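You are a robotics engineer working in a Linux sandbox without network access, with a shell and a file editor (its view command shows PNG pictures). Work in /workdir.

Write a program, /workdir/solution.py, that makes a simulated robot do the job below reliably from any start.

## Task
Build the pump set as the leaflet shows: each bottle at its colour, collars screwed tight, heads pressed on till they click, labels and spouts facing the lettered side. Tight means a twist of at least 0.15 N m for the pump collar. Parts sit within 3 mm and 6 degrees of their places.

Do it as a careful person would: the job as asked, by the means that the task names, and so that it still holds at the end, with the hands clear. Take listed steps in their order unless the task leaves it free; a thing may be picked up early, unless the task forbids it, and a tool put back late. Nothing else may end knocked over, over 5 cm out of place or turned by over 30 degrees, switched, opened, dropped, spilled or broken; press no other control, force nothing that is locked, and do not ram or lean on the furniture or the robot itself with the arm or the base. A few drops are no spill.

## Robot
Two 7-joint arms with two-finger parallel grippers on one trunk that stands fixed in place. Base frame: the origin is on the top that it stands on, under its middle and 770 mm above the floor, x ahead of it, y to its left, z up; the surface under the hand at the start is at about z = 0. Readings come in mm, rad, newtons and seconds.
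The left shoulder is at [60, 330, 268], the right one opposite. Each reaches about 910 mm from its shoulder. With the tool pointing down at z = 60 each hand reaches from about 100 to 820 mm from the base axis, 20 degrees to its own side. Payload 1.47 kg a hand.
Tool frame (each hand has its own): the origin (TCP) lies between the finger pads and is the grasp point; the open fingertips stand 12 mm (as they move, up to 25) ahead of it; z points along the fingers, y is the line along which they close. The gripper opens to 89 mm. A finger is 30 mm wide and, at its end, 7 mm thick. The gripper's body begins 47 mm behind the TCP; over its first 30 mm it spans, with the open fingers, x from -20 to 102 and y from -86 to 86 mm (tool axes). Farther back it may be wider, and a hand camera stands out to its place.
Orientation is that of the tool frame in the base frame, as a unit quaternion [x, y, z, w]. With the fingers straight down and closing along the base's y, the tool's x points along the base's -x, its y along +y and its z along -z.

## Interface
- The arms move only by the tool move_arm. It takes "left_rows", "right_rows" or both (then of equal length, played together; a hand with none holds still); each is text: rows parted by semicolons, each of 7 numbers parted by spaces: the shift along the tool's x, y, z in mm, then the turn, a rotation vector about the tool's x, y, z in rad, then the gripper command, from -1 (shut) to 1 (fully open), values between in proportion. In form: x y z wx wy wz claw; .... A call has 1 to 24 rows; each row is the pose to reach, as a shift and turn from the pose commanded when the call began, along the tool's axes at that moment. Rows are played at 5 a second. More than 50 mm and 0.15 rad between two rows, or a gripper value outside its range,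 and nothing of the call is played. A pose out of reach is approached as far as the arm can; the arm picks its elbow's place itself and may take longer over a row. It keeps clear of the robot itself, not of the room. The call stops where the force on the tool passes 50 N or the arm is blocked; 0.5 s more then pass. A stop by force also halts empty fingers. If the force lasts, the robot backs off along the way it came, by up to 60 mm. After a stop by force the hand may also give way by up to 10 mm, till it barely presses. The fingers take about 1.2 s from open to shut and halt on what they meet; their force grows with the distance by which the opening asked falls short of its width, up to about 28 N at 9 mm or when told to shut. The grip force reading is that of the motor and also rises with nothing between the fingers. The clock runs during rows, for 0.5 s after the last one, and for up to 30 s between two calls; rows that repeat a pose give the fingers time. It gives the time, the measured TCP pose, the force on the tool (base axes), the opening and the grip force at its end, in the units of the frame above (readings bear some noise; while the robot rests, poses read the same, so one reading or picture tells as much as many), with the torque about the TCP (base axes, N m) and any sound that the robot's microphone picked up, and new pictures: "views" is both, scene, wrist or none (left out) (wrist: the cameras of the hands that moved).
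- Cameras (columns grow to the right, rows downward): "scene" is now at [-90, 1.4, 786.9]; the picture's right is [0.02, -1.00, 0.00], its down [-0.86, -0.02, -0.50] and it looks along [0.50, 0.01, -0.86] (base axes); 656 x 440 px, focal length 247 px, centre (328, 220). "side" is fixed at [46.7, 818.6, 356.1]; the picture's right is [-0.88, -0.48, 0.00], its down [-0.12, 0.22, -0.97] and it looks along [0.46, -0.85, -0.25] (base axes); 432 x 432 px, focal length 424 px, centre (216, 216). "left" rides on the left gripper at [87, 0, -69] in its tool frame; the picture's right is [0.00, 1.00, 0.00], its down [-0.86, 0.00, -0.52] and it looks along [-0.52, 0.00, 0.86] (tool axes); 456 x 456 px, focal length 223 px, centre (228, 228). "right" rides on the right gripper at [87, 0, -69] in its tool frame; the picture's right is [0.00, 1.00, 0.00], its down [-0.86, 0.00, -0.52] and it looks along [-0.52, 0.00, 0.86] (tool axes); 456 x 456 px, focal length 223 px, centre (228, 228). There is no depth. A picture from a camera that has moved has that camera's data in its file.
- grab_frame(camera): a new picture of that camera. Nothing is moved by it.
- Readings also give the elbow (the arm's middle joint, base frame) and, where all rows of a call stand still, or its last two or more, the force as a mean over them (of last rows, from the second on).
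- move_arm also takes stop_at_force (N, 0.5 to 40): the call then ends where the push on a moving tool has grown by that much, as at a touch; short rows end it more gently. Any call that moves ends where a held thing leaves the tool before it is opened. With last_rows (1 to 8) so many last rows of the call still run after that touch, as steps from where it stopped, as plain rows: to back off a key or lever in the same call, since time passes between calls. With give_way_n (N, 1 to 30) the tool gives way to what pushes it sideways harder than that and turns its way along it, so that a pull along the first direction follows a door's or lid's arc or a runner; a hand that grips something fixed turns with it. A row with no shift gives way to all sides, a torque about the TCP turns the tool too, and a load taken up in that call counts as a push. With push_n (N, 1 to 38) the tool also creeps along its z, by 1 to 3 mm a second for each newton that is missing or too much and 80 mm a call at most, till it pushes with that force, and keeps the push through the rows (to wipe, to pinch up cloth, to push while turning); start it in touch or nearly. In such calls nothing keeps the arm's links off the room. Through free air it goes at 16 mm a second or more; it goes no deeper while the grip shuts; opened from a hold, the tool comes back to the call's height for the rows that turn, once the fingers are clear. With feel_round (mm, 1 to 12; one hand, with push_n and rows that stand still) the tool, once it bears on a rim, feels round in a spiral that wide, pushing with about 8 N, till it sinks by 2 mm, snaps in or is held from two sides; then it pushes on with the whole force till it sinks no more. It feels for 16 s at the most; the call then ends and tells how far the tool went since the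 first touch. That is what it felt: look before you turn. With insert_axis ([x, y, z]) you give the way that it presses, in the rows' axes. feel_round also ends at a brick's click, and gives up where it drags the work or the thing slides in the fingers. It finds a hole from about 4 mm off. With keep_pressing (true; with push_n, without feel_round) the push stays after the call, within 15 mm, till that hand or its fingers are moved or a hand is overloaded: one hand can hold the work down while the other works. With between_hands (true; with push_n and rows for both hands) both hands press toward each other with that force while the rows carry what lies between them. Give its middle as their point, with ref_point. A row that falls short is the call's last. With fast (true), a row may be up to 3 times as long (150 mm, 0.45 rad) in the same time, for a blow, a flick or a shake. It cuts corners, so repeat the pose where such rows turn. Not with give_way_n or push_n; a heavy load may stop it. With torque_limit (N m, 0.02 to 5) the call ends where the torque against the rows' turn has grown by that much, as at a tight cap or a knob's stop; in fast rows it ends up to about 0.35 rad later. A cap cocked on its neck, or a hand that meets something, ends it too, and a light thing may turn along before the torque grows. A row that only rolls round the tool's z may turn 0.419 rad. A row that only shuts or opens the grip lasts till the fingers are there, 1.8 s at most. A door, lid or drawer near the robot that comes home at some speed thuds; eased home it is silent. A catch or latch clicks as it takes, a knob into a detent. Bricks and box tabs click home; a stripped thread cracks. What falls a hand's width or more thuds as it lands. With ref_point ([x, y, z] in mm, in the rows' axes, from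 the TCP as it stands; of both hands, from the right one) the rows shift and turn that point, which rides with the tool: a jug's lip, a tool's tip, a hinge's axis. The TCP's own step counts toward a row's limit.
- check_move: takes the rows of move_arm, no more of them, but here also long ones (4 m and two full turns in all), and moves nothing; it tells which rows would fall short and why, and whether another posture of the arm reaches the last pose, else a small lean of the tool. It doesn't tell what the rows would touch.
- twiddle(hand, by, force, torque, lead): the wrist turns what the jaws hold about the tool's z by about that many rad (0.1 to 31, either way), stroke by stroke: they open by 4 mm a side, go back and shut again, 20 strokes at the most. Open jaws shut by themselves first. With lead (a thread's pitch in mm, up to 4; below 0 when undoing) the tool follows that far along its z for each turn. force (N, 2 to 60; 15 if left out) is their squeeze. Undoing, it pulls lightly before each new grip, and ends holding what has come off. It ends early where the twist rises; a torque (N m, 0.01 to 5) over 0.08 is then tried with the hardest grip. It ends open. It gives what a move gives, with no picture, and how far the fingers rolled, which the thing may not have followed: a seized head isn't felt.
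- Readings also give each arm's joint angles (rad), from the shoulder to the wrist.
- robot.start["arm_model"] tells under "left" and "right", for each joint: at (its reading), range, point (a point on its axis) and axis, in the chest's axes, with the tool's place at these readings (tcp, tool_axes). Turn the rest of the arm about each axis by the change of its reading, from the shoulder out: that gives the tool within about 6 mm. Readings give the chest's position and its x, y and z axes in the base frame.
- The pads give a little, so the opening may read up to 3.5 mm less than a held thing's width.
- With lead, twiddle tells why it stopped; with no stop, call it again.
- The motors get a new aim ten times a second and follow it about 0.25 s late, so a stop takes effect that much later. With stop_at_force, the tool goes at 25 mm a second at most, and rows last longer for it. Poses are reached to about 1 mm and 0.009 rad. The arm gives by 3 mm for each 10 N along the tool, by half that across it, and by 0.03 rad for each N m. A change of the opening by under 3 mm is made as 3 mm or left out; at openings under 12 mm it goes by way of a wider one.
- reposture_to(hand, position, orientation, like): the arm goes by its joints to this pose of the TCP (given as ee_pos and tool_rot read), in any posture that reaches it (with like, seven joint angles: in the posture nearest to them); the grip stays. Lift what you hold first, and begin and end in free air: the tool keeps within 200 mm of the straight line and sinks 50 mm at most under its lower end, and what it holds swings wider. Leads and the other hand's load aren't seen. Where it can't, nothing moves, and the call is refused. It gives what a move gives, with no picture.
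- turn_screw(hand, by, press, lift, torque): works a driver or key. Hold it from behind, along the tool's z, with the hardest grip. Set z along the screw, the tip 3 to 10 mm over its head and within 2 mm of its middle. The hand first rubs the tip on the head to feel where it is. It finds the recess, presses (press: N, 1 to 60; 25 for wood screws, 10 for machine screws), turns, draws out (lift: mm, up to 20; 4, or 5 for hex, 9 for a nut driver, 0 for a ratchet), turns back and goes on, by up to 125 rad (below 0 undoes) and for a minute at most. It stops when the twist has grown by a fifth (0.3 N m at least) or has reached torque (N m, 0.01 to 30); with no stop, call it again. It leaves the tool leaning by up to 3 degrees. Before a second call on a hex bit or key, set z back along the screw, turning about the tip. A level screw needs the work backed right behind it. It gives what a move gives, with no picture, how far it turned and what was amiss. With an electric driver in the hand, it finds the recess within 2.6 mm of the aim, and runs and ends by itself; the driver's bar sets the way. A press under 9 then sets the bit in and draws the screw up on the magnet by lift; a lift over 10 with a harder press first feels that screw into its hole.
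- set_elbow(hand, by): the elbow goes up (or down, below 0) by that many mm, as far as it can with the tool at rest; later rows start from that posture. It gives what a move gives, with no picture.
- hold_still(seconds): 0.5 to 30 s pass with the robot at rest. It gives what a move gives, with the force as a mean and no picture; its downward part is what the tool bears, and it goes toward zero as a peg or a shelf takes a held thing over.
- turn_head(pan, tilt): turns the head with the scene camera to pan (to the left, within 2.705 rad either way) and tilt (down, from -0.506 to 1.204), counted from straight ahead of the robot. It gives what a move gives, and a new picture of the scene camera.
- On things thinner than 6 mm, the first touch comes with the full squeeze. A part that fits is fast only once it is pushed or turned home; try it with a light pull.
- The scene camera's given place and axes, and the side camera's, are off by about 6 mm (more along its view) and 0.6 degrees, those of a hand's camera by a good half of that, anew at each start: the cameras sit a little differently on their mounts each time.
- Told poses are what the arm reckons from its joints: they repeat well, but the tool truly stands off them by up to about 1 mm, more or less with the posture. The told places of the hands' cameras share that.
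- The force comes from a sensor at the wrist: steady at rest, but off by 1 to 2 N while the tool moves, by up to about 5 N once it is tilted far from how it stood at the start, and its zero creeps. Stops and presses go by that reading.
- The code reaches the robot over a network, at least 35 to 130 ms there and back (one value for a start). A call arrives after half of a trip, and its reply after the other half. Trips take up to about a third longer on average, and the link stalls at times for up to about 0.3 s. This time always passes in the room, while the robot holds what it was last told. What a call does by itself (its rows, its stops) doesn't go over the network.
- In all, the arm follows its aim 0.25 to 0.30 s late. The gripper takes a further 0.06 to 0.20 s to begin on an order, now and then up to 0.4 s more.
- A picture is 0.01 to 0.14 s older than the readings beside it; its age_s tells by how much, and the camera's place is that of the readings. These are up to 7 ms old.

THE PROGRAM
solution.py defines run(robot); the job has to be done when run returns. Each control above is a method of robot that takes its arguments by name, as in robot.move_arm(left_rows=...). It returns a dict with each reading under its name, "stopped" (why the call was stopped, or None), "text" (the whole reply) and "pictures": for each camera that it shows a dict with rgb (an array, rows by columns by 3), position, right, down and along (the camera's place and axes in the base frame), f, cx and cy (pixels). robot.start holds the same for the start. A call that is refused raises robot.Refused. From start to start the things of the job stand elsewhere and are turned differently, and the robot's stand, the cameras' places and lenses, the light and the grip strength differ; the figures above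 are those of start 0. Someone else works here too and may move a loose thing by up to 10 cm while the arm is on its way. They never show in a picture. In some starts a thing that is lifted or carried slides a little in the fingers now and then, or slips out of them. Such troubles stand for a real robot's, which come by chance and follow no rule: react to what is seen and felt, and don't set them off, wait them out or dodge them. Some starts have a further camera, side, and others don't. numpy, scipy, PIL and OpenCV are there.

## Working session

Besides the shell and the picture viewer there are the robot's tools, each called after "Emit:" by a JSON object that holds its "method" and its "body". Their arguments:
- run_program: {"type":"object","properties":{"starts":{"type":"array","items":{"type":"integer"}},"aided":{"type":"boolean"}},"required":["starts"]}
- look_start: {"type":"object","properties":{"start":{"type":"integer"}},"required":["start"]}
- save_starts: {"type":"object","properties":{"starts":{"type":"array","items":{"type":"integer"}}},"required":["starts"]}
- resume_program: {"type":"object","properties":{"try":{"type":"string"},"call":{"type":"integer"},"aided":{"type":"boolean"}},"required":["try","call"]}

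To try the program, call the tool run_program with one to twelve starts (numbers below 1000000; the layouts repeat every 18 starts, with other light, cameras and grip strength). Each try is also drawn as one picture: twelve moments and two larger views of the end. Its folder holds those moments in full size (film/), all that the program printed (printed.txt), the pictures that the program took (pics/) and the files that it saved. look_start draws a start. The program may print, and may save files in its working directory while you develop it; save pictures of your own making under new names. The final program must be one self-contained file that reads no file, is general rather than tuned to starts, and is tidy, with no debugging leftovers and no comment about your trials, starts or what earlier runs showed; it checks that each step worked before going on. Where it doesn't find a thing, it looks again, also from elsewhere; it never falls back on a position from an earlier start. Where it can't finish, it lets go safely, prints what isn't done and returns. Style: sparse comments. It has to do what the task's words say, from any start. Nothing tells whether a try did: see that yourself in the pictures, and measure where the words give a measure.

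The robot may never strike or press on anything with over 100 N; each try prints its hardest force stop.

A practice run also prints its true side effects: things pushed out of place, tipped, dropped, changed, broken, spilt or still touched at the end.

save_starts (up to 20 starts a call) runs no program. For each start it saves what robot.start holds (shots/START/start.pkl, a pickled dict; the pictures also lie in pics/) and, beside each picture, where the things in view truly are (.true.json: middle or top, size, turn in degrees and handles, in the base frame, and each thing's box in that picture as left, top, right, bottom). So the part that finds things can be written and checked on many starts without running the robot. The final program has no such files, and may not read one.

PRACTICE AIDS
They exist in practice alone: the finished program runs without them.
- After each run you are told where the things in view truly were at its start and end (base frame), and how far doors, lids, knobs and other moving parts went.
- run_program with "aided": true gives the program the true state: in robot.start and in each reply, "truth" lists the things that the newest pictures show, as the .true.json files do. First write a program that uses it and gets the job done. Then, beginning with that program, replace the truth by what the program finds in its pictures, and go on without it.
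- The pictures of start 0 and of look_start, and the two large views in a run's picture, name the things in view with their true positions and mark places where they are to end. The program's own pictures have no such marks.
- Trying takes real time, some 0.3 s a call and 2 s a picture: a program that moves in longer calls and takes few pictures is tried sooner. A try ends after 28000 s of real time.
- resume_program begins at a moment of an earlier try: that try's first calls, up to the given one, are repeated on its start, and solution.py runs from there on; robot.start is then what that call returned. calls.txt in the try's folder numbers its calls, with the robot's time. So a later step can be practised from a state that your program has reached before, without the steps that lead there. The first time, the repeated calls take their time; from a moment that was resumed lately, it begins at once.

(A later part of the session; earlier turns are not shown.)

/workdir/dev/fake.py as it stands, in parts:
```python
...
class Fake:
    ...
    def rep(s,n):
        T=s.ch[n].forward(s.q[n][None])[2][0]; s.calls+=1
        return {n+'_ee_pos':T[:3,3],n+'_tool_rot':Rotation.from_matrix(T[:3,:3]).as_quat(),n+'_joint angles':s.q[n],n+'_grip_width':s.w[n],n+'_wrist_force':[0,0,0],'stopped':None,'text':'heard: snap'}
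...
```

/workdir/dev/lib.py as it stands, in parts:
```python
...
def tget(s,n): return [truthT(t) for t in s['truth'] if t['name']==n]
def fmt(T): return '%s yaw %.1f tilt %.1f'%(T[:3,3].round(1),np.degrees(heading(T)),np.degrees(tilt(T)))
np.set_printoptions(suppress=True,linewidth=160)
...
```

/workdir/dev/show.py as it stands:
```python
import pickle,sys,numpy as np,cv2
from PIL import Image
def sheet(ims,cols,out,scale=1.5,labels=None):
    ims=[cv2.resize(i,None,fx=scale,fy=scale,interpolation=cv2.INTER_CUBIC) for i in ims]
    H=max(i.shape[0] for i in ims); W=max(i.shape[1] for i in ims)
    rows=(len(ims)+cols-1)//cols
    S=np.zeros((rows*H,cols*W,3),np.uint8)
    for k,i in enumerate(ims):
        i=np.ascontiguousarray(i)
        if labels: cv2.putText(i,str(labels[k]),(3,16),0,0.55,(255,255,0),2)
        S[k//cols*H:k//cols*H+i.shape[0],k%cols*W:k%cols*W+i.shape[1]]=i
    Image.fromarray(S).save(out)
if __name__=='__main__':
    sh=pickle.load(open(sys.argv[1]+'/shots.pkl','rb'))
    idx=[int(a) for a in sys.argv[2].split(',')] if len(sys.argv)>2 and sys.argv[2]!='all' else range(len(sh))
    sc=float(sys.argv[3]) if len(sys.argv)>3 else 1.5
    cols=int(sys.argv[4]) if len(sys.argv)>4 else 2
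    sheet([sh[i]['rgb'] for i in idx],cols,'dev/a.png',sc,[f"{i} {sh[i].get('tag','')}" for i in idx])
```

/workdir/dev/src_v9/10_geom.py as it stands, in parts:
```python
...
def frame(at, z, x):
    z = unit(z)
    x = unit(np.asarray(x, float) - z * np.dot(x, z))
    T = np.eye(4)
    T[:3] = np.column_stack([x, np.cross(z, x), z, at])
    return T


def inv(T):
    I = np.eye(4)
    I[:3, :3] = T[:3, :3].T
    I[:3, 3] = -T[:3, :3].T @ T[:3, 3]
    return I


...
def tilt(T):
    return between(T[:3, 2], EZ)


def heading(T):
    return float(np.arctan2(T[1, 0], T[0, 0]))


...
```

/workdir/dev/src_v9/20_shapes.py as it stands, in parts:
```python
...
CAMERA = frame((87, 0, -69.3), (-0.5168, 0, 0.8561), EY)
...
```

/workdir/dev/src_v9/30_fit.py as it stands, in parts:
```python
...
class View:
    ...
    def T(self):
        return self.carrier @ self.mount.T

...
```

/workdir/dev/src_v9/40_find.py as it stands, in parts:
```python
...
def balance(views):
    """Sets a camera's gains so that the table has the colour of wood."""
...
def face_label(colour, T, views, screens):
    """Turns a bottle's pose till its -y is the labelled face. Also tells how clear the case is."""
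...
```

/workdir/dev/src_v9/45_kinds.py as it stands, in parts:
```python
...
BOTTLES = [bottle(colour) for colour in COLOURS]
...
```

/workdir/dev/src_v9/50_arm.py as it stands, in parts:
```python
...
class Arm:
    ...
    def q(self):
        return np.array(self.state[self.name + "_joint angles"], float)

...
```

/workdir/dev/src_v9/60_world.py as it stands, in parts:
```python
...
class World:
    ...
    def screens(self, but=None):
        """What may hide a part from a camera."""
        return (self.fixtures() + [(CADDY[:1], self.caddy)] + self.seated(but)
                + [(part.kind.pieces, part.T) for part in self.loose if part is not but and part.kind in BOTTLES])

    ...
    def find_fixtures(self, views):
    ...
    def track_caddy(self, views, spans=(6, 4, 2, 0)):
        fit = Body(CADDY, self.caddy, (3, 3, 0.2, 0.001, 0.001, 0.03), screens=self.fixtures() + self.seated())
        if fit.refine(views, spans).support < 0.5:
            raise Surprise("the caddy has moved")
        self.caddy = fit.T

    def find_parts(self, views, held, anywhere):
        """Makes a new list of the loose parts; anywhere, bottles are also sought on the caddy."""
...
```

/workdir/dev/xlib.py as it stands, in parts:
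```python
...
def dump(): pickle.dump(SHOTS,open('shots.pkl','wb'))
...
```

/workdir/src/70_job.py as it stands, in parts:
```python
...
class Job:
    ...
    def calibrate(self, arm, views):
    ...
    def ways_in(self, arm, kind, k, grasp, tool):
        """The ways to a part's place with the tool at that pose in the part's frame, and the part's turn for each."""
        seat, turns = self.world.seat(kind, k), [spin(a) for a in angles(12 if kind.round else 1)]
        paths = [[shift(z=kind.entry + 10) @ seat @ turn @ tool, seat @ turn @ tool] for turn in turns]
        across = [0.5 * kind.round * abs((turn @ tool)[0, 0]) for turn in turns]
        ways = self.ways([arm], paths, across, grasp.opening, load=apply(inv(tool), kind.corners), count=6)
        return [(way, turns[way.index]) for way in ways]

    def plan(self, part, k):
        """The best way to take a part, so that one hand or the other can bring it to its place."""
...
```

```bash
cd /workdir; cat src/60_world.py
```

```text
# ---------------------------------------------------------------- what is where

class Part:
    """A loose part. T is its pose in the base frame or, while it is held, in the tool's."""

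    def __init__(self, kind, T, views, sure):
        self.kind, self.T, self.views, self.sure = kind, T, views, sure
        self.grasp, self.origin, self.tries = None, T, 0

    @property
    def centre(self):
        return apply(self.T, self.kind.middle)

    def follow_in_hand(self, view):
        """Finds how the part sits in the fingers by now."""
        kind, taken = self.kind, inv(self.grasp.T)
        pieces = PUMP[:2] + PUMP_TOP if kind is PUMPS else kind.pieces
        bulk, twist = (HEAD[1].points, 0.06) if kind is HEADS else (kind.corners, 0)
        screens = [(finger_pads(view.width) + finger_backs(view.width) + PALM, np.eye(4))]
        wobble = 0.006 if kind in BOTTLES else 0.08
        flat, crooked = (0.3, 0.2, 2, 0.006, 0.03, 0.006), (1.5, 1, 1.5, wobble, 0.08, wobble)

        def fit(T, slack, *rounds):
            for spans in rounds:
                body = Body(pieces, T, slack, self.grasp.pinch, True, screens, twist).refine([view], spans)
                T = body.T
            moved = min(np.linalg.norm(apply(T - before, bulk), axis=1).max() for before in (self.T, taken))
            evidence = (body.support - 0.4) * (body.count / 80 if twist else 1)
            sideways = abs(apply(T - taken, self.grasp.pinch)[0])
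            body.merit = evidence - 0.09 * moved / np.sqrt(body.count + 1) - 0.015 * sideways - 0.1 * (slack is crooked)
            return body

        def leading(count):
            return sorted(fits, key=lambda body: -body.merit)[:count]

        fits = [fit(T, flat, (3, 2, 1, 0)) for T in (self.T, taken)]
        if twist:
            fits += [fit(self.T @ spin(a), flat, (3, 2, 1, 0)) for a in angles(48)]
        if leading(1)[0].support < 0.88:
            pinch = apply(self.T, self.grasp.pinch)
            fits += [fit(pose(pinch + (x, 0, z), turn * EY) @ pose(-pinch) @ T, flat, (6, 4, 3), (2, 1, 0))
                     for T in [self.T] + [body.guess for body in leading(1) if twist]
                     for x in (0, -5, 5) for z in (0, 6, 13, 20, -5) for turn in (0, -0.15, 0.15)]
            fits += [fit(body.T, crooked, (4, 3, 2, 1, 0)) for body in leading(3)]
        if leading(1)[0].support > 0.35:
            self.T = leading(1)[0].T


def level(kind, T):
    """Stands a nearly upright part straight."""
    if tilt(T) > 0.1:
        return T
    return pose(apply(T, kind.middle), heading(T) * EZ) @ pose(-kind.middle)


class World:
    def __init__(self):
        self.caddy = self.rack = self.tray = self.leaflet = None
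        self.fence = -400.0
        self.loose, self.stacks = [], [[], [], []]
        self.tight, self.snapped = [False] * 3, [False] * 3
        self.refuted = []  # kinds and places where a closer look found nothing to take

    def seat(self, kind, k):
        sunk = THREAD * (kind is COLLARS and self.tight[k])
        return self.caddy @ shift(PITCH * (k - 1), 0, kind.level - sunk)

    def seated(self, but=None):
        return [(kind.pieces, self.seat(kind, k)) for k, stack in enumerate(self.stacks) for kind in stack if (kind, k) != but]

    def due(self):
        """The next part to go in and the number of its bottle, if any is left."""
        k = int(np.argmin([len(stack) for stack in self.stacks]))
        return [(kind, k) for kind in [BOTTLES[k], PUMPS, COLLARS, HEADS][len(self.stacks[k]):][:1]]

    def over_caddy(self, X):
        return nearest([(CADDY[:1], self.caddy)], X * (1, 1, 0) + EZ, 9) < 5

    def barred(self, X):
        """Whether points lie where no hand can go."""
        return (X[..., 1] < self.fence) | (nearest([(LEAFLET, self.leaflet)], X * (1, 1, 0) + EZ, 9) < 5)

    def possible(self, kind, centre, screens):
        """Whether a part can be there at all, and not inside something else."""
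        return not self.barred(centre) and (kind in BOTTLES or nearest(screens, centre, 9) > 3)

    def floors(self, point):
        return (BOTTLES[0].level, CADDY_TOP) if self.over_caddy(point) else (0, BOARD_TOP)

    def roofed(self, part):
        """Whether the shelf keeps a part from being lifted straight up."""
        X = apply(part.T, part.kind.corners)
        return X[:, 2].max() < SHELF_TOP and nearest([(SHELF, self.rack)], X * (1, 1, 0) + SHELF_TOP * EZ, 9).min() < 3

    def fixtures(self):
        return [(MAST + FEET, np.eye(4)), (LEAFLET, self.leaflet), (SHELF, self.rack @ shift(z=-2))]

    def screens(self, but=None):
        """What may hide a part from a camera."""
        return (self.fixtures() + [(CADDY[:1], self.caddy)] + self.seated(but)
                + [(part.kind.pieces, part.T) for part in self.loose if part is not but and part.kind in BOTTLES])

    def solids(self, but=None):
        """What the arms have to keep clear of. The sides of the table aren't looked over, so they count as full."""
        sides = [Piece(box((100, 700), (-1000, self.fence - away), (0, high))) for away, high in ((0, 310), (170, 465))]
        solids = [(MAST + BOUNDS + sides, np.eye(4))]
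        if self.leaflet is None:
            return solids + [([Piece(box((430, 900), (-480, 700), (0, 275)))], np.eye(4))]
        solids += [(LEAFLET, self.leaflet), (RACK, self.rack), (TRAY, self.tray), (CADDY, self.caddy)]
        return solids + self.seated(but) + [(part.kind.pieces, part.T) for part in self.loose if part is not but]

    def free_spots(self, near):
        """Places on the table with room around them, the best first."""
        spots = pad(range(200, 501, 30), range(-300, 301, 30), 0)
        room = nearest(self.solids() + [(FEET, np.eye(4))], spots + 4 * EZ, 110)
        merit = np.where(room > 45, room - 0.1 * np.linalg.norm(spots - near, axis=1), -np.inf)
        while merit.max() > -np.inf:
            yield spots[merit.argmax()]
            merit[np.linalg.norm(spots - spots[merit.argmax()], axis=1) < 80] = -np.inf

    def find_fixtures(self, views):
        filled = [(colour, 0.3, pad(PITCH * (k - 1) + np.array([-17, 17]), (-17, 17), 100))
                  for k, colour in enumerate(COLOURS) if self.stacks[k]]
        score, caddy = spot(views, CADDY_PROBES + filled, angles(60), 4)
        other, rack = spot(views, RACK_PROBES, angles(60), 6)
        if min(score, other) < 0.6:
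            raise Surprise("the caddy or the rack isn't in sight")
        self.caddy, self.rack, self.tray = caddy, rack, spot(views, TRAY_PROBES, angles(72)[:36], 4)[1]
        if self.leaflet is None:
            self.fence = rack[1, 3] - 230
        self.leaflet = spot(views, LEAFLET_PROBES, np.radians(np.arange(-130, -49, 4)), 8)[1]

    def track_caddy(self, views, spans=(6, 4, 2, 0)):
        fit = Body(CADDY, self.caddy, (3, 3, 0.2, 0.001, 0.001, 0.03), screens=self.fixtures() + self.seated())
        if fit.refine(views, spans).support < 0.5:
            raise Surprise("the caddy has moved")
        self.caddy = fit.T

    def find_parts(self, views, held, anywhere):
        """Makes a new list of the loose parts; anywhere, bottles are also sought on the caddy."""
        high, slack = [view for view in views if view.eye[2] > 350], (10, 10, 0.5, 0.001, 0.001, 0.1)
        self.rack, self.tray = [Body(pieces, T, slack, screens=self.fixtures()).refine(high, (10, 6, 4, 2, 0)).T
                                for pieces, T in ((RACK_FACES, self.rack), (TRAY, self.tray))]
        self.loose = []
        for x in (-PUMP_PITCH, 0, PUMP_PITCH):
            T = self.rack @ shift(x, SHELF_Y, SHELF_TOP)
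            near = best_views(views, T[:3, 3], 20)
            fit = Body(PUMP[2:], T, (3, 3, 0.3, 0.003, 0.003, 0)).refine(near, (5, 3, 2, 0))
            if fit.support > 0.45:
                self.loose.append(Part(PUMPS, fit.T, near, True))
        for kind in BOTTLES + [PUMPS, COLLARS, HEADS]:
            if self.missing(kind, held):
                self.loose += self.search(kind, self.missing(kind, held), views, anywhere and kind in BOTTLES)

    def missing(self, kind, held):
        known = [part.kind for part in self.loose + held] + sum(self.stacks, [])
        return max((1 if kind in BOTTLES else 3) - known.count(kind), 0)

    def sightings(self, kind, count, views, on_caddy):
        """The scores and centres of what looks most like such a part."""
        screens, large = self.screens(), kind.length > 100
        floors = self.floors(self.caddy[:3, 3]) if on_caddy else [BOARD_TOP / 2]
        area = (self.caddy[:2, 3] - 120, self.caddy[:2, 3] + 120) if on_caddy else FLOOR
        turns = kind.turns(24 if large else 12, floors)
        cell, decoys = (5, ()) if kind in BOTTLES else (3, [(CADDY[:1], self.caddy), (LEAFLET, self.leaflet)])
        scores, places = sweep(views, kind.probes, turns, *area, cell, screens, decoys)
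        X = np.dstack([places, np.full(places.shape[:2], floors[-1] + 26)])
        scores[:, (nearest(screens, X, 9) < 6) | self.barred(X) | (self.over_caddy(X) != on_caddy)] = -9
        return [(score, apply(T, kind.middle)) for score, T in peaks(scores, places, turns, count, 60 if large else 28)
                if score > 0.25]

    def search(self, kind, count, views, anywhere):
        screens, found = self.screens(), []
        refuted = [place for other, place in self.refuted if other is kind]
        sightings = self.sightings(kind, count + 7 + min(len(refuted), 6), views, False)
        sightings += self.sightings(kind, 2, views, True) if anywhere else []
        for score, centre in sorted(sightings, key=lambda sighting: -sighting[0]):
            near = best_views(views, centre, 0.4 * kind.length, self.fixtures())
            if near and sum(sure for _, sure, _ in found) < count:
                fit = identify(kind, near, centre, screens, self.floors(centre))
                part = Part(kind, level(kind, fit.T), views if kind in BOTTLES else near,
                            fit.support > 0.65 and tilt(fit.T) < 0.1 and len(near) > 1)
                doubt = sum(norm(part.centre - place) < 25 for place in refuted) + (len(near) < 2)
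                apart = all(norm(part.centre - other.centre) > 15 for other in self.loose + [entry[2] for entry in found])
                if fit.merit + score > 1.1 and apart and self.possible(kind, part.centre, screens):
                    found.append((fit.merit + 0.5 * score - 0.4 * doubt, fit.support > 0.7 and not doubt, part))
        return [part for _, _, part in sorted(found, key=lambda entry: -entry[0])[:count]]

    def track(self, part, views, spans):
        """Follows a loose part in new pictures."""
        kind, lean = part.kind, 0.004 if tilt(part.T) < 0.02 else 0.02
        pieces = PUMP_TOP if kind is PUMPS and part.T[2, 3] > SHELF_TOP + 5 else kind.pieces
        fit = Body(pieces, part.T, (2, 2, 0.4, lean, lean, 0.05), kind.middle, screens=self.screens(part))
        if fit.refine(views, spans).count > 15:
            if fit.support < 0.45:
                raise Surprise("the %s has moved" % kind.name)
            part.T = fit.T

    def on_seat(self, kind, k, views, rises=(0,), slack=(0.7, 0.7, 2, 0.005, 0.005, 0.1)):
        """Fits a part at or over its place on a bottle."""
        pieces = PUMP_TOP if kind is PUMPS else kind.pieces
        screens = [(CADDY[:1], self.caddy)] + self.seated((kind, k))

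        def fit(T):
            return Body(pieces, T, slack, kind.middle, screens=screens).refine(views)

        best = max((fit(shift(z=rise) @ self.seat(kind, k)) for rise in rises), key=lambda body: body.support)
        if kind is HEADS:
            best = max((fit(best.guess @ spin(a)) for a in angles(48)), key=lambda body: body.count * (body.support - 0.4))
        if kind is PUMPS and looks(views, "white", apply(best.T, ring(5, 1, 8))) < 0.4:
            best.support = 0.0  # a bare neck has much the same outline
        return best

    def near_seat(self, kind, k, views):
        return self.on_seat(kind, k, views, (0, 5, 12, 28), (3, 3, 4, 0.1, 0.1, 0.2))

    def lodged(self, kind, k, T, within):
        """Whether a part at that pose is in its place. A head also counts while it is only stuck on its stem."""
        x, y, z = (T - self.seat(kind, k))[:3, 3]
        if kind is HEADS:
            return np.hypot(x, y) < within and z < kind.entry - 1.5
        return norm((x, y, z)) < within

    def search_seat(self, kind, k, views):
        """Takes note of a part that has come to lie in its place or just over it."""
        fit = self.near_seat(kind, k, views)
        if fit.support > 0.55:
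            self.loose = [part for part in self.loose if part.kind is not kind or gap(part.T, fit.T) > 30]
            if self.lodged(kind, k, fit.T, 2.5) and (tilt(fit.T) < 0.05 or kind is HEADS):
                self.stacks[k].append(kind)
            else:
                self.loose.append(Part(kind, fit.T, views, True))
```

```bash
cd /workdir; cat dev/reg2.py | head -80; cat runs/053_start244/pics/006_left.json; sed -n 120,200p runs/053_start244/calls.txt | tr '\n' ';'; ls runs/053_start244/pics | grep png | tr '\n' ' '
```

```text
# regression on mid-job surveys
from lib import *
KINDS={k.name:k for k in BOTTLES+[PUMPS,COLLARS,HEADS]}
NAMES={'pump':'dip tube pump','collar':'pump collar','head':'pump head'}
def setup2(f):
    d=pickle.load(open(f,'rb')); sn=d['snap']; M={}
    for n,a in sn['arms'].items(): M[n]=Mount(CAMERA); M[n].T,M[n].gains=a['mount'],a['gains']
    views=[mkview(s,M[s['cam']]) for s in d['shots']]; w=World(); w.stacks=[[KINDS[n] for n in x] for x in sn['stacks']]; w.tight=sn['tight']
    w.leaflet,w.fence=sn['leaflet'],sn['fence']; w.find_fixtures(views); w.track_caddy(views,(10,6,4,2,0))
    loose=[]; held=[]
    for k in KINDS.values():
        for t in d['truth']:
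            if t['name']!=NAMES.get(k.name,k.tint+' pump bottle'): continue
            c=np.array(t['centre'],float)
            if any(norm(c-o)<6 for kk,o,_ in loose+held if kk is k): continue
            at=[i for i in range(3) if norm(apply(w.seat(k,i),(k.points.min(0)+k.points.max(0))/2)-c)<(16 if k is HEADS else 8)]
            if at:
                if k not in w.stacks[at[0]]: w.stacks[at[0]].append(k)
            elif c[2]>170: held.append((k,c,t))
            else: loose.append((k,c,t))
    return w,views,loose,[Part(k,np.eye(4),[],True) for k in {k for k,_,_ in held}]
if __name__=='__main__':
  for f in sorted(glob.glob('sv/%s*.pkl'%(sys.argv[2] if len(sys.argv)>2 else '')))[int(sys.argv[1])::2]:
    try: w,views,loose,held=setup2(f)
    except Setback as e: print(f,e); continue
    t0=time.process_time(); w.find_parts(views,held,True); out=[]
    cs=[(p,apply(p.T,(p.kind.points.min(0)+p.kind.points.max(0))/2)) for p in w.loose]
    for k,c,t in loose:
        if not any(p.kind is k and norm(c-x)<(20 if k.length>100 else 12) for p,x in cs): out.append('MISS %s %s t%d'%(k.name,c.round().astype(int).tolist(),t['tilt']))
    for p,x in cs:
        if not any(p.kind is k and norm(c-x)<(20 if k.length>100 else 12) for k,c,t in loose): out.append('GHOST%s %s %s'%('!' if p.sure else '',p.kind.name,x.round().astype(int).tolist()))
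    print(f[3:-4],len(loose),'%.0fs'%(time.process_time()-t0),'; '.join(out),flush=True)
{"position": [459.5, 59.7, 399.4], "right": [-0.3464, -0.9381, -0.0019], "down": [-0.804, 0.2959, 0.5158], "along": [-0.4833, 0.1802, -0.8567], "f": 222.9, "cx": 228.0, "cy": 228.0, "age_s": 0.121}120 230.2 s reposture_to;121 230.3 s grab_frame;122 231.3 s move_arm;123 233.0 s hold_still;124 233.1 s grab_frame;125 234.6 s move_arm;126 236.3 s move_arm;127 238.1 s move_arm;128 240.4 s move_arm;129 242.0 s move_arm;130 244.0 s reposture_to;131 245.5 s move_arm;132 248.2 s move_arm;133 249.4 s move_arm;134 251.5 s move_arm;135 252.8 s move_arm;136 254.7 s reposture_to;137 255.5 s move_arm;138 255.6 s grab_frame;139 256.8 s move_arm;140 259.4 s reposture_to;141 260.3 s move_arm;142 260.4 s grab_frame;143 261.5 s move_arm;144 264.1 s reposture_to;145 264.9 s move_arm;146 265.1 s grab_frame;147 268.2 s move_arm;148 271.4 s reposture_to;149 272.4 s move_arm;150 272.6 s grab_frame;151 276.7 s move_arm;152 278.5 s reposture_to;153 280.4 s reposture_to;154 283.2 s reposture_to;155 285.9 s reposture_to;156 286.9 s reposture_to;157 287.0 s grab_frame;158 288.9 s move_arm;159 290.5 s hold_still;160 290.6 s grab_frame;161 291.9 s move_arm;162 293.6 s move_arm;163 295.4 s move_arm;164 297.4 s move_arm;165 299.3 s move_arm;166 300.1 s reposture_to;167 301.6 s move_arm;168 304.1 s move_arm;169 305.7 s move_arm;170 307.6 s move_arm;171 308.9 s move_arm;172 309.9 s reposture_to;173 311.9 s reposture_to;174 314.0 s reposture_to;175 315.8 s reposture_to;176 317.5 s reposture_to;177 318.4 s move_arm;178 318.5 s grab_frame;179 319.5 s move_arm;180 322.2 s reposture_to;181 323.0 s move_arm;182 323.1 s grab_frame;183 324.2 s move_arm;184 326.9 s reposture_to;185 327.7 s move_arm;186 327.8 s grab_frame;187 331.1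 s move_arm;188 334.3 s reposture_to;189 335.3 s move_arm;190 335.4 s grab_frame;191 339.9 s move_arm;192 343.0 s reposture_to;193 343.2 s grab_frame;194 344.2 s move_arm;195 345.8 s hold_still;196 345.9 s grab_frame;197 347.4 s move_arm;198 349.2 s move_arm;199 350.9 s move_arm;200 352.5 s move_arm;000_left.png 000_right.png 000_scene.png 000_side.png 006_left.png 010_left.png 013_left.png 017_left.png 023_right.png 027_right.png 030_right.png 034_right.png 041_left.png 049_left.png 054_left.png 064_right.png 068_right.png 073_right.png 081_left.png 084_left.png 096_left.png 100_left.png 103_left.png 107_left.png 113_right.png 116_right.png 119_right.png 123_right.png 128_right.png 134_right.png 139_right.png 146_left.png 149_left.png 164_left.png 169_left.png 173_left.png 177_left.png 185_right.png 188_right.png 208_left.png 212_left.png 217_left.png 221_left.png 225_left.png 228_left.png 238_left.png 241_left.png 244_left.png 247_left.png 254_right.png 257_right.png 260_right.png 263_right.png 268_right.png 272_right.png 276_right.png 280_right.png 284_right.png 303_left.png 307_left.png 311_left.png 315_left.png 319_left.png 322_left.png 337_left.png 341_left.png 345_left.png 349_left.png 357_right.png 360_right.png 379_left.png 383_left.png 387_left.png 391_left.png 394_left.png 398_left.png 412_left.png 416_left.png 420_left.png 425_left.png 432_right.png 435_right.png 454_left.png 458_left.png 462_left.png 466_left.png 470_left.png 473_left.png 487_left.png 491_left.png 495_left.png 500_left.png 504_left.png 507_left.png 510_left.png 524_left.png 529_left.png 533_left.png 537_left.png 544_right.png 547_right.png 566_left.png 570_left.png 574_left.png 578_left.png 582_left.png 585_left.png 589_left.png 603_left.png 607_left.png 611_left.png 615_left.png 623_right.png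 626_right.png 
```

```bash
cd /workdir; cat dev/fake.py; cat src/40_find.py; ls dev
```

```text
from lib import *
from xl import ARM_MODEL
KINDS={k.name:k for k in BOTTLES+[PUMPS,COLLARS,HEADS]}
class Fake:
    class Refused(Exception): pass
    def __init__(s):
        s.start={'arm_model':ARM_MODEL,'chest position':[0,0,268]}; s.ch={n:Chain(ARM_MODEL[n],np.array([0,0,268.])) for n in('left','right')}; s.q={}; s.w={'left':OPEN,'right':OPEN}; s.want=0; s.calls=0
        for n in s.ch: s.q[n]=s.ch[n].at.copy(); s.start.update(s.rep(n))
    def rep(s,n):
        T=s.ch[n].forward(s.q[n][None])[2][0]; s.calls+=1
        return {n+'_ee_pos':T[:3,3],n+'_tool_rot':Rotation.from_matrix(T[:3,:3]).as_quat(),n+'_joint angles':s.q[n],n+'_grip_width':s.w[n],n+'_wrist_force':[0,0,0],'stopped':None,'text':'heard: snap'}
    def reposture_to(s,hand,like,**k): s.q[hand]=np.array(like); return s.rep(hand)
    def grab_frame(s,**k): return None
    def hold_still(s,**k): return {'stopped':None,'text':''}
    def twiddle(s,hand,**k): s.w[hand]=49; return dict(s.rep(hand),stopped='torque')
    def move_arm(s,left_rows=None,right_rows=None,**k):
        n='left' if left_rows else 'right'; rows=np.array([r.split() for r in (left_rows or right_rows).split(';')],float); T0=s.ch[n].forward(s.q[n][None])[2][0]
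        for r in rows:
            q,miss=s.ch[n].solve(s.q[n][None],(T0@pose(r[:3],r[3:6]))[None],8); s.q[n]=q[0]
        if miss[0]>1: print('    short',n,miss,q.round(1),[sys._getframe(i).f_code.co_name for i in (3,4)])
        s.w[n]=s.want if rows[-1,6]==-1 else (rows[-1,6]+1)*44.5
        return dict(s.rep(n),stopped='torque' if 'torque_limit' in k else None)
TRAYS={7:(320,341,-83),8:(367,332,-87),11:(360,317,-90),12:(343,335,-84),16:(354,398,-93),17:(310,382,-78),3:(322,291,-88),6:(314,280,-80),10:(349,350,-93),13:(264,392,-87),14:(366,222,-87),15:(338,332,-99),0:(339,332,-99),1:(375,272,-90),2:(305,380,-90),4:(325,301,-90),5:(361,250,-87),9:(381,246,-86)}
def setup(k):
    r=Fake(); j=Job(r); d=pickle.load(open('world_%d.pkl'%k,'rb')); w=j.world
    w.caddy,w.rack,w.leaflet,w.fence=d['caddy'],d['rack'],d['leaflet'],d['fence']; w.loose=[Part(KINDS[n],T,[],True) for n,T in d['parts']]
    x,y,a=TRAYS[k]; w.tray=pose((x,y,0),np.radians(a)*EZ)
    for a in j.arms: r.q[a.name]=a.rest; a.state.update(r.rep(a.name))
    j.stale=False; j.examine=lambda p:setattr(p,'T',p.kind.resting(p.T) if apply(p.T,p.kind.points)[:,2].min()<-2 else p.T); j.check_load=lambda a:None; j.aim=lambda kind,k,v:w.seat(kind,k); j.check_seat=lambda kind,k,v:w.seat(kind,k)
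    w.track=lambda *a:None; w.track_caddy=lambda *a:None; Arm.look=lambda s:None
    w.on_seat=lambda kind,k,*a:Body([],w.seat(kind,k),[0]*6); j.check_labels=lambda:None
    def survey(): j.stale=False
    j.survey=survey
    return r,j
if __name__=='__main__':
  for k in map(int,sys.argv[1].split(',')):
    r,j=setup(k); out=[]; t0=time.time()
    pick,ways_in,go,ho=j.pick,j.ways_in,j.go,j.hand_over
    def p(part,way,grasp):
        r.want=grasp.width; out.append('%s%s%s%.1f'%(part.kind.name[0] if part.kind is not PUMPS else 'd',way.arm.name[0].upper(),{TAKE:'',GIVE:'g',CLEAR:'x'}[grasp.use],way.cost)); pick(part,way,grasp)
    def g(way):
        if sys._getframe(1).f_code.co_name in('insert','hand_over'): out[-1]+='>%.1f'%way.cost
        go(way)
    def h(giver,kk):
        r.want=24.8 if giver.load.kind is HEADS else r.want; return ho(giver,kk)
    j.pick,j.go,j.hand_over=p,g,h
    for name,step,*args in j.steps():
        for _ in range(3):
          try:
            if step==j.tighten: r.want=34
            step(*args); break
          except Setback as e: out.append('FAIL(%s)'%(e))
        else: break
    print(k,'%.0fs'%(time.time()-t0),r.calls,' '.join(out),flush=True)


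# ---------------------------------------------------------------- finding things

def ramp(x, zero, one):
    return np.clip((x - zero) / (one - zero), 0, 1)


def balance(views):
    """Sets a camera's gains so that the table has the colour of wood."""
    spots = np.array([(x, y, 0) for x in range(120, 520, 10) for y in range(-480, 500, 10)], float)
    seen = []
    for view in views:
        uv = view.pixels(spots)
        seen.append(view.sample(np.float32(view.rgb), uv)[view.clear(uv) & (np.linalg.norm(spots - view.eye, axis=1) < 520)])
    seen = np.vstack(seen) + 8
    views[0].mount.gains = np.float32((1.27, 1, 0.68) / np.median(seen / seen[:, 1:2], axis=0))


@functools.lru_cache(18)
def tints(view):
    """Layers from 0 to 255 that tell how much each pixel looks like each material."""
    rgb = cv2.GaussianBlur(view.rgb * view.mount.gains, (0, 0), 0.7)
    rgb *= 150 / np.median(rgb.mean(2)[view.hidden == 0])
    r, g, b = cv2.split(np.log(rgb + 12))
    light = (r + g + b) / 3 - np.log(162)
    layers = {"teal": ramp(g - r, 0.08, 0.25), "purple": ramp(b - g, 0.1, 0.3) * ramp(r - g, 0, 0.1),
              "orange": ramp(r - g, 0.4, 0.55) * ramp(b - g, 0.1, -0.1), "dark": ramp(light, -0.1, -1.1),
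              "hole": ramp(rgb.max(2), 70, 30), "board": ramp(r - g, 0.34, 0.08) * ramp(g - b, 0.02, 0.12)}
    plain = (1 - layers["teal"]) * (1 - layers["purple"])
    layers["grey"] = plain * ramp(r - b, 0.5, 0.1)
    layers["white"] = layers["grey"] * ramp(light, -0.3, 0.2)
    layers["black"] = plain * ramp(rgb[..., 0] - 0.6 * rgb[..., 2], 80, 35)
    return {tint: np.uint8(255 * layer + 0.5) for tint, layer in layers.items()}


@functools.lru_cache(18)
def steepness(view):
    """A weight for each pixel: high where it looks straight down."""
    uv = np.dstack(np.meshgrid(*map(np.arange, view.size)))
    return (ramp(-unit(view.rays(uv))[..., 2], 0.35, 1) ** 1.5 * (view.hidden == 0)).astype(np.float32)


def sweep(views, probes, turns, low, high, cell, screens=(), decoys=()):
    """Scores the shape, turned each way, at each place of a level grid. Returns the scores and the places.

    A probe is a material, a weight and the shape's points that should (or, below 0, should not) show it.
    Decoys are known things of a like material, whose pixels don't count.
    """
    size = np.round((np.array(high) - low) / cell).astype(int) + 1
    edge = int(max(np.linalg.norm(points, axis=1).max() for _, _, points in probes) / cell + 60 / cell) + 1
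    whole = tuple(int(n) for n in size[::-1] + 2 * edge)
    corners = np.float32([(0, 0), (0, 1), (1, 0), (1, 1)]) * 50

    def warp(image, H):
        return cv2.warpPerspective(image, H, whole, flags=cv2.INTER_LINEAR | cv2.WARP_INVERSE_MAP)

    def sights(z):
        """For each view: the map from the grid at that height into it, and how much its word counts in each cell."""
        tall = [Piece(np.maximum(apply(T, piece.points), (-1e4, -1e4, z)), facing=EZ) for pieces, T in screens
                for piece in pieces if apply(T, piece.points)[:, 2].max() > z + 10]
        tall += [Piece(apply(T, piece.points), facing=EZ) for pieces, T in decoys for piece in pieces]
        for view in views:
            c = apply(inv(view.T), np.column_stack([low + (corners[:, ::-1] - edge) * cell, np.full(4, z)]))
            c = np.column_stack([view.f * c[:, :2] + c[:, 2:] * view.centre, c[:, 2]])
            H = np.column_stack([(c[2] - c[0]) / 50, (c[1] - c[0]) / 50, c[0]])
            trust = steepness(view) * np.float32((400 / max(view.eye[2] - z, 100)) ** 1.5)
            yield view, H, warp(trust * (1 - view.silhouette(tall, np.eye(4))), H)

    scores = np.zeros((len(turns), *size), np.float32)
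    levels = collections.defaultdict(lambda: collections.defaultdict(list))
    for score, T in zip(scores, turns):
        for tint, weight, points in probes:
            for i, j, k in np.round(apply(T, points) / (cell, cell, 4)).astype(int) + (edge, edge, 0):
                levels[4 * max(k, 0)][tint, weight / len(points)].append((score, i, j))
    for z, needs in levels.items():
        seen = list(sights(z))
        total = sum(trust for _, _, trust in seen) + 0.1
        shown = {tint: sum(trust * warp(tints(view)[tint], H) for view, H, trust in seen) / 255
                 for tint in {tint for tint, _ in needs}}
        for (tint, weight), cells in needs.items():
            layer = weight * (shown[tint] + 0.06 * (weight < 0)) / total
            for score, i, j in cells:
                score += layer[i:i + size[0], j:j + size[1]]
    return scores, low + cell * np.dstack(np.meshgrid(*map(np.arange, size), indexing="ij"))


def peaks(scores, places, turns, count, apart):
    """The best poses, each some way from the others."""
    best, found = scores.max(0), []
    for _ in range(count):
        i, j = np.unravel_index(best.argmax(), best.shape)
        found.append((float(best[i, j]), shift(*places[i, j]) @ turns[scores[:, i, j].argmax()]))
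        best = np.where(np.linalg.norm(places - places[i, j], axis=2) < apart, -9, best)
    return found


def border(x, y, z, step):
    xs, ys = (np.linspace(*span, int(abs(span[1] - span[0]) / step) + 2) for span in (x, y))
    return np.vstack([pad(xs, y, z), pad(x, ys[1:-1], z)])


FLOOR = np.array([20, -620]), np.array([760, 640])
CADDY_PROBES = [("white", 1, np.vstack([pad(np.linspace(-108, 108, 11), [33], 40),
                                        pad((-107, -37, 37, 107), (-32, -10, 10), 40)])),
                ("white", -0.7, border((-128, 128), (-53, 53), 40, 30))]
CADDY_PROBES += [(colour, 0.4, pad(PITCH * (k - 1) + np.array([-12, 0, 12]), (-35, -31), 40)) for k, colour in enumerate(COLOURS)]
RACK_PROBES = [("board", 1, border((-96, 96), (-116, 30), 8, 25)),
               ("board", -1, np.vstack([pad((-116, 116), np.linspace(-136, 30, 8), 4), pad(np.linspace(-93, 93, 9), [-136], 4)])),
               ("board", 0.5, pad((-90, -31, 31, 90), (72, 90, 108), SHELF_TOP)),
               ("white", 0.5, pad((-PUMP_PITCH, 0, PUMP_PITCH), [SHELF_Y], 120))]
TRAY_PROBES = [("board", 1, border((-42, 42), (-127, 127), 8, 25)), ("board", -1, border((-60, 60), (-145, 145), 4, 25))]
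LEAFLET_PROBES = [("grey", 1, np.vstack([pad(np.linspace(-195, 195, 12), [-97 + 0.46 * z], z) for z in (16, 48, 100)])),
                  ("grey", -1, np.vstack([pad(np.linspace(-195, 195, 12), [-115], 0), pad((-235, 235), (-95, -70, -45), 0)]))]


def spot(views, probes, yaws, cell):
    """The best score and pose of a large thing that stands on the table."""
    turns = [spin(yaw) for yaw in yaws]
    return peaks(*sweep(views, probes, turns, *FLOOR, cell), turns, 1, 0)[0]


def calibrate(near, far, caddy):
    """Finds how a hand's camera sits on it, from the caddy seen from several sides."""
    body = Body(CADDY, caddy, (20, 20, 0.7, 0.001, 0.001, 0.1))
    body.refine(near, (10, 8, 6, 4, 2), near[0].mount)
    return body.refine(near + far, (3, 2, 0, 0), near[0].mount)


def hidden_share(screens, eye, centre):
    return 1 - in_sight(screens, eye, centre + box((-10, 0, 10), (-10, 0, 10), (0, 8))).mean()


def best_views(views, centre, size, screens=()):
    """The nearest views that show all of a thing from above."""
    corners = centre + box(*[(-size, size)] * 3)
    fit = [view for view in views if view.clear(view.pixels(centre)) and view.inside(view.pixels(corners)).all()
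           and unit(view.eye - centre)[2] > 0.5 and hidden_share(screens, view.eye, centre) < 0.5]
    return sorted(fit, key=lambda view: norm(view.eye - centre))[:5]


def looks(views, tint, X):
    """How much the points look like a material; a half where none of them shows."""
    seen = [view.sample(tints(view)[tint], view.pixels(X))[view.clear(view.pixels(X))] / 255 for view in views]
    return np.concatenate(seen + [[0.5]]).mean()


def overlap(kind, T, views):
    """How well the shape covers the pixels of its material, and no others near it."""
    shares = []
    for view in views:
        seen, tint = view.hidden == 0, tints(view)[kind.tint] / np.float32(255)
        inner = view.silhouette(kind.pieces, T) * seen
        outer = cv2.dilate(inner, np.ones((1 + 2 * int(0.2 * kind.length * view.scale(T[:3, 3])),) * 2, np.uint8)) * seen
        shares.append((tint * inner).sum() / (inner.sum() + (tint * (outer - inner)).sum() + 1))
    return float(np.mean(shares))


def identify(kind, views, near, screens, floors):
    """Fits the part near a place in each way that it may lie there. Returns the best fit."""
    def ranked(poses, spans):
        fits = [Body(kind.pieces, T, (6, 6, 4, 0.25, 0.25, 0.3), kind.middle, screens=screens).refine(views, spans)
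                for T in poses]
        for fit in fits:
            fit.merit = fit.support + overlap(kind, fit.T, views)
        return sorted(fits, key=lambda fit: -fit.merit)

    def reversed_poses(poses):
        return [T @ shift(z=2 * kind.waist) @ spin(np.pi, EY) for T in poses if abs(T[2, 2]) < 0.6]

    poses, within = [], 24 if kind.length > 100 else 14
    for rest in kind.rests:
        turns = kind.turns(36, floors, [rest])
        scores, places = sweep(views, kind.probes, turns, near[:2] - within, near[:2] + within, 2, screens)
        scores, places = scores.reshape(len(turns), -1), places.reshape(-1, 2)
        guesses = [(scores[k].max(), shift(*places[scores[k].argmax()]) @ turns[k]) for k in np.argsort(-scores.max(1))[:48]]
        guesses = [T for _, T in sorted(guesses, key=lambda guess: -guess[0] - overlap(kind, guess[1], views))]
        poses += guesses[:2] + [T for T in guesses[2:] if kind.apart(T, guesses[0]) > 2][:1]
    poses = [fit.T for fit in ranked(poses, (6, 4, 4, 3, 0))[:4]]
    best, random = ranked(poses + reversed_poses(poses[:2]), (5, 3, 2, 2, 1, 0))[0], np.random.default_rng(0)
    for attempt in range(4):
        if 0.25 < best.support < 0.7:
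            centre = apply(best.T, kind.middle)
            if attempt == 1:
                poses = [shift(*centre[:2]) @ T for T in kind.turns(12 if kind.round else 8, [np.mean(floors)])]
            else:
                moves = random.normal(0, 0.04, (5, 3)) + np.outer((-0.28, -0.14, 0, 0.14, 0.28), best.T[:3, 2])
                poses = [pose(centre + kind.length * move * (1, 1, 0), random.normal(0, 0.15) * EZ) @ pose(-centre) @ best.T
                         for move in moves] + reversed_poses([best.T])
            best = max(best, ranked(poses, (8, 6, 4, 3, 2, 1, 0))[0], key=lambda fit: fit.merit)
    return best


def face_label(colour, T, views, screens):
    """Turns a bottle's pose till its -y is the labelled face. Also tells how clear the case is."""
    spots = box(np.linspace(-15, 15, 7), [-23], np.linspace(47, 83, 9))
    sides, shares = [T @ spin(a) for a in angles(4)], []
    for side in sides:
        total, weights = 0.05, 0.1
        for view in views:
            X = apply(side, spots)
            seen = view.clear(view.pixels(X)) & in_sight(screens, view.eye, X)
            weight = seen * ramp(np.dot(unit(X.mean(0) - view.eye), side[:3, 1]), 0.25, 0.55)
            total += (weight * (1 - view.sample(tints(view)[colour], view.pixels(X)) / 255)).mean()
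            weights += weight.mean()
        shares.append(total / weights)
    return sides[np.argmax(shares)], float(np.diff(sorted(shares))[-1])
a.png
a0.png
a1.png
b.png
b1.py
base.py
c.png
c1.py
c1.txt
c2.py
c2.txt
c3.txt
c4.txt
cache_0.pkl
cache_1.pkl
cache_10.pkl
cache_11.pkl
cache_12.pkl
cache_13.pkl
cache_14.pkl
cache_15.pkl
cache_16.pkl
cache_17.pkl
cache_2.pkl
cache_3.pkl
cache_4.pkl
cache_5.pkl
cache_6.pkl
cache_7.pkl
cache_8.pkl
cache_9.pkl
cal1.py
cal2.py
cal3.py
clear_res.pkl
col1.py
col2.py
d1.py
d2.py
d3.py
d4.py
d5.py
d6.py
d7.py
e1.py
e2.py
e3.py
e4.py
e5.py
e6.py
e7.py
e8.py
e9.py
ed.py
ex.py
ex2.py
f1.txt
f2.txt
f_after.txt
f_before.txt
fake.py
fing.py
ft.py
ft2.py
g1.py
g2.py
g3.py
g4.py
g5.py
h1.py
h2.py
h2a.txt
h2b.txt
h3.py
h4.py
h5.py
h6.py
ih.py
kin1.py
l1.py
l1_0.pkl
l1_1.pkl
l2.py
l3.py
lib.py
list.py
list2.py
loads.pkl
loads2.pkl
m0.png
m1.png
m2.png
m2.py
mem.py
mem_after.txt
mem_before.txt
mkloads.py
mkloads2.py
mksv.py
mont.py
o1.txt
o2.txt
p1.py
p2.py
p3.py
p4.py
r1.py
r2.py
r2_after.txt
r2_before.txt
r2a0.txt
r2a1.txt
r2b0.txt
r2b1.txt
rect.py
reg.py
reg2.py
s1.py
sh1.py
sh2.py
sh3.py
sh4.py
sh5.py
shfit.py
show.py
snap.py
src_v1
src_v2
src_v3
src_v4
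src_v5
src_v6
src_v7
src_v8
src_v9
sv
sv.py
sv2.py
sv3.py
t1.py
t2.py
t3.py
t4.py
t5.py
t6.py
t7.py
v1.py
v2.py
v3.py
v4.py
v5.py
v6.py
v7.py
v8.py
v9.py
w1.py
world_0.pkl
world_1.pkl
world_10.pkl
world_11.pkl
world_12.pkl
world_13.pkl
world_14.pkl
world_15.pkl
world_16.pkl
world_17.pkl
world_2.pkl
world_3.pkl
world_4.pkl
world_5.pkl
world_6.pkl
world_7.pkl
world_8.pkl
world_9.pkl
wrap.py
x_clear.py
x_hop.py
x_press.py
xl.py
xlib.py
z1.py
```

```bash
cd /workdir/dev; cat lib.py; cat > rp1.py <<'EOF'
from fake import *
import json
from PIL import Image
D='/workdir/runs/053_start244/pics/'
def load(name, mount, width=88.8):
    p=json.load(open(D+name+'.json')); p['rgb']=np.array(Image.open(D+name+'.png').convert('RGB'))
    carrier=frame(p['position'],p['along'],p['right'])@inv(CAMERA)
    return View(p,mount,carrier,width)
r=Fake(); j=Job(r); w=j.world; L,R=j.arms
for a in j.arms: r.q[a.name]=a.rest; a.state.update(r.rep(a.name))
lv=[load(n+'_left',L.mount) for n in ('006','010','013','017')]; rv=[load(n+'_right',R.mount) for n in ('023','027','030','034')]
balance(lv); balance(rv); views=lv+rv
w.find_fixtures(views)
for arm,names in ((L,('041','049','054')),(R,('064','068','073'))):
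    near=[load(n+'_'+arm.name,arm.mount) for n in names]
    fit=calibrate(near,[v for v in views if v.mount is arm.mount],w.caddy); print('cal',fit.support); w.caddy=fit.T; views+=near
w.track_caddy(views,(10,6,4,2,0)); w.find_parts(views,[],False)
def fmt(T): return '%s yaw %.1f tilt %.1f' % (T[:3, 3].round(1), np.degrees(heading(T)), np.degrees(tilt(T)))
for n in ('caddy','rack','tray','leaflet'): print(n,fmt(getattr(w,n)))
for p in w.loose: print(p.kind.name,fmt(p.T),p.sure)
p=[p for p in w.loose if p.kind is BOTTLES[0]][0]
p.T,m=face_label('teal',p.T,p.views,w.screens(p)); print(fmt(p.T),m)
pickle.dump(dict(caddy=w.caddy,rack=w.rack,leaflet=w.leaflet,fence=w.fence,tray=w.tray,parts=[(p.kind.name,p.T) for p in w.loose]),open('w244.pkl','wb'))
t=time.time(); way,g=j.plan(p,0); print(way and (way.arm.name,way.cost,g.use),time.time()-t)
for arm in j.arms:
  for g in BOTTLES[0].grasps[:20:5]:
    print(arm.name,[round(x.cost,1) for x,_ in j.ways_in(arm,BOTTLES[0],0,g,g.T)])
EOF
export OMP_NUM_THREADS=1 OPENBLAS_NUM_THREADS=1; python3 rp1.py
```

```text
import glob,pickle,sys,json,time
for _f in sorted(glob.glob('/workdir/src/*.py')): exec(compile(open(_f).read(),_f,'exec'))
sys.path.insert(0,'/workdir/dev')
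from show import sheet
def camT(p):
    return frame(p['position'],p['along'],p['right'])
def draw(view,bodies,scale=3,crop=None,span=1.5):
    im=cv2.resize(view.rgb.astype('u1'),None,fx=scale,fy=scale,interpolation=cv2.INTER_CUBIC)
    allp=[]
    for body in bodies:
        P,n,t=body.outline(view)
        if not len(P): continue
        at=view.pixels(apply(body.seen_from(view),P)); o,s=find_edges(view,at,n,t,span); allp.append(at)
        for a,oo,ss in zip(at,o,s):
            cv2.circle(im,tuple(np.round(((a+.5)*scale-.5)*16).astype(int)),14,(0,255,0) if ss>10 and abs(oo)<.9 else (255,0,255),-1,cv2.LINE_AA,4)
    if crop is not None:
        c=np.vstack(allp).mean(0) if allp else view.centre
        M=np.float32([[1,0,crop*scale/2-c[0]*scale],[0,1,crop*scale/2-c[1]*scale]]).round()
        im=cv2.warpAffine(im,M,(int(crop*scale),)*2)
    return im
def load(run): return pickle.load(open(glob.glob('/workdir/runs/%s*/shots.pkl'%run)[0],'rb'))
def mkview(s,mount):
    st=s['state']; n=s['cam']
    carrier=frame(s['position'],s['along'],s['right'])@inv(CAMERA); carrier[:3,3]=st[n+'_ee_pos']
    return View(s,mount,carrier,st[n+'_grip_width'])
def truthT(t):
    off={'pump caddy':(0,0,20),'pump collar':(0,0,10),'pump head':(0,-13.5,11.2),'dip tube pump':(0,0,-31),'pump parts rack':(0,0,56),'leaflet':(0,0,133),'bottle board':(0,0,4)}.get(t['name'],(0,0,56))
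    return pose(t['centre'],(0,0,np.radians(t['yaw'])))@pose(-np.array(off,float))
def tget(s,n): return [truthT(t) for t in s['truth'] if t['name']==n]
def fmt(T): return '%s yaw %.1f tilt %.1f'%(T[:3,3].round(1),np.degrees(heading(T)),np.degrees(tilt(T)))
np.set_printoptions(suppress=True,linewidth=160)
RUNS=sorted(glob.glob('/workdir/runs/01[56]_start*'),key=lambda r:int(r.split('start')[1]))
def loadrun(r): return pickle.load(open(r+'/shots.pkl','rb')),pickle.load(open(r+'/known.pkl','rb'))
cal 0.9810725552050473
cal 0.971997052321297
caddy [338.6 101.2  -0.1] yaw 66.5 tilt 0.0
rack [ 364.3 -201.1   -0.1] yaw -90.0 tilt 0.0
tray [350.  349.8  -0.3] yaw 86.5 tilt 0.0
leaflet [364.  28.   0.] yaw -114.0 tilt 0.0
pump [ 454.6 -139.2  112. ] yaw -90.0 tilt 0.0 True
pump [ 454.5 -201.   112. ] yaw -90.0 tilt 0.0 True
pump [ 454.6 -263.   112. ] yaw -90.0 tilt 0.0 True
teal bottle [332.5 368.    7.2] yaw -4.8 tilt 0.0 True
purple bottle [475.  324.6   8.2] yaw 33.3 tilt 0.0 True
orange bottle [227.9 385.5   7.4] yaw 167.4 tilt 0.0 True
collar [ 389.  -183.2    7.2] yaw 0.2 tilt 0.0 True
collar [ 398.3 -270.6    8. ] yaw -1.6 tilt 0.0 True
collar [562.8 -54.   21.8] yaw 168.3 tilt 70.4 False
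head [ 240.3 -196.6    7.2] yaw 117.6 tilt 0.0 True
head [ 203.7 -346.9   23.5] yaw 39.0 tilt 178.7 False
head [739.2 202.9   9.6] yaw -143.3 tilt 0.0 False
[332.5 368.    7.2] yaw 85.2 tilt 0.0 0.3829886539899273
('left', np.float64(16.42713796079137), 'to get it out of a tight spot') 1.3859553337097168
left []
left []
left []
left []
right []
right []
right []
right []
```

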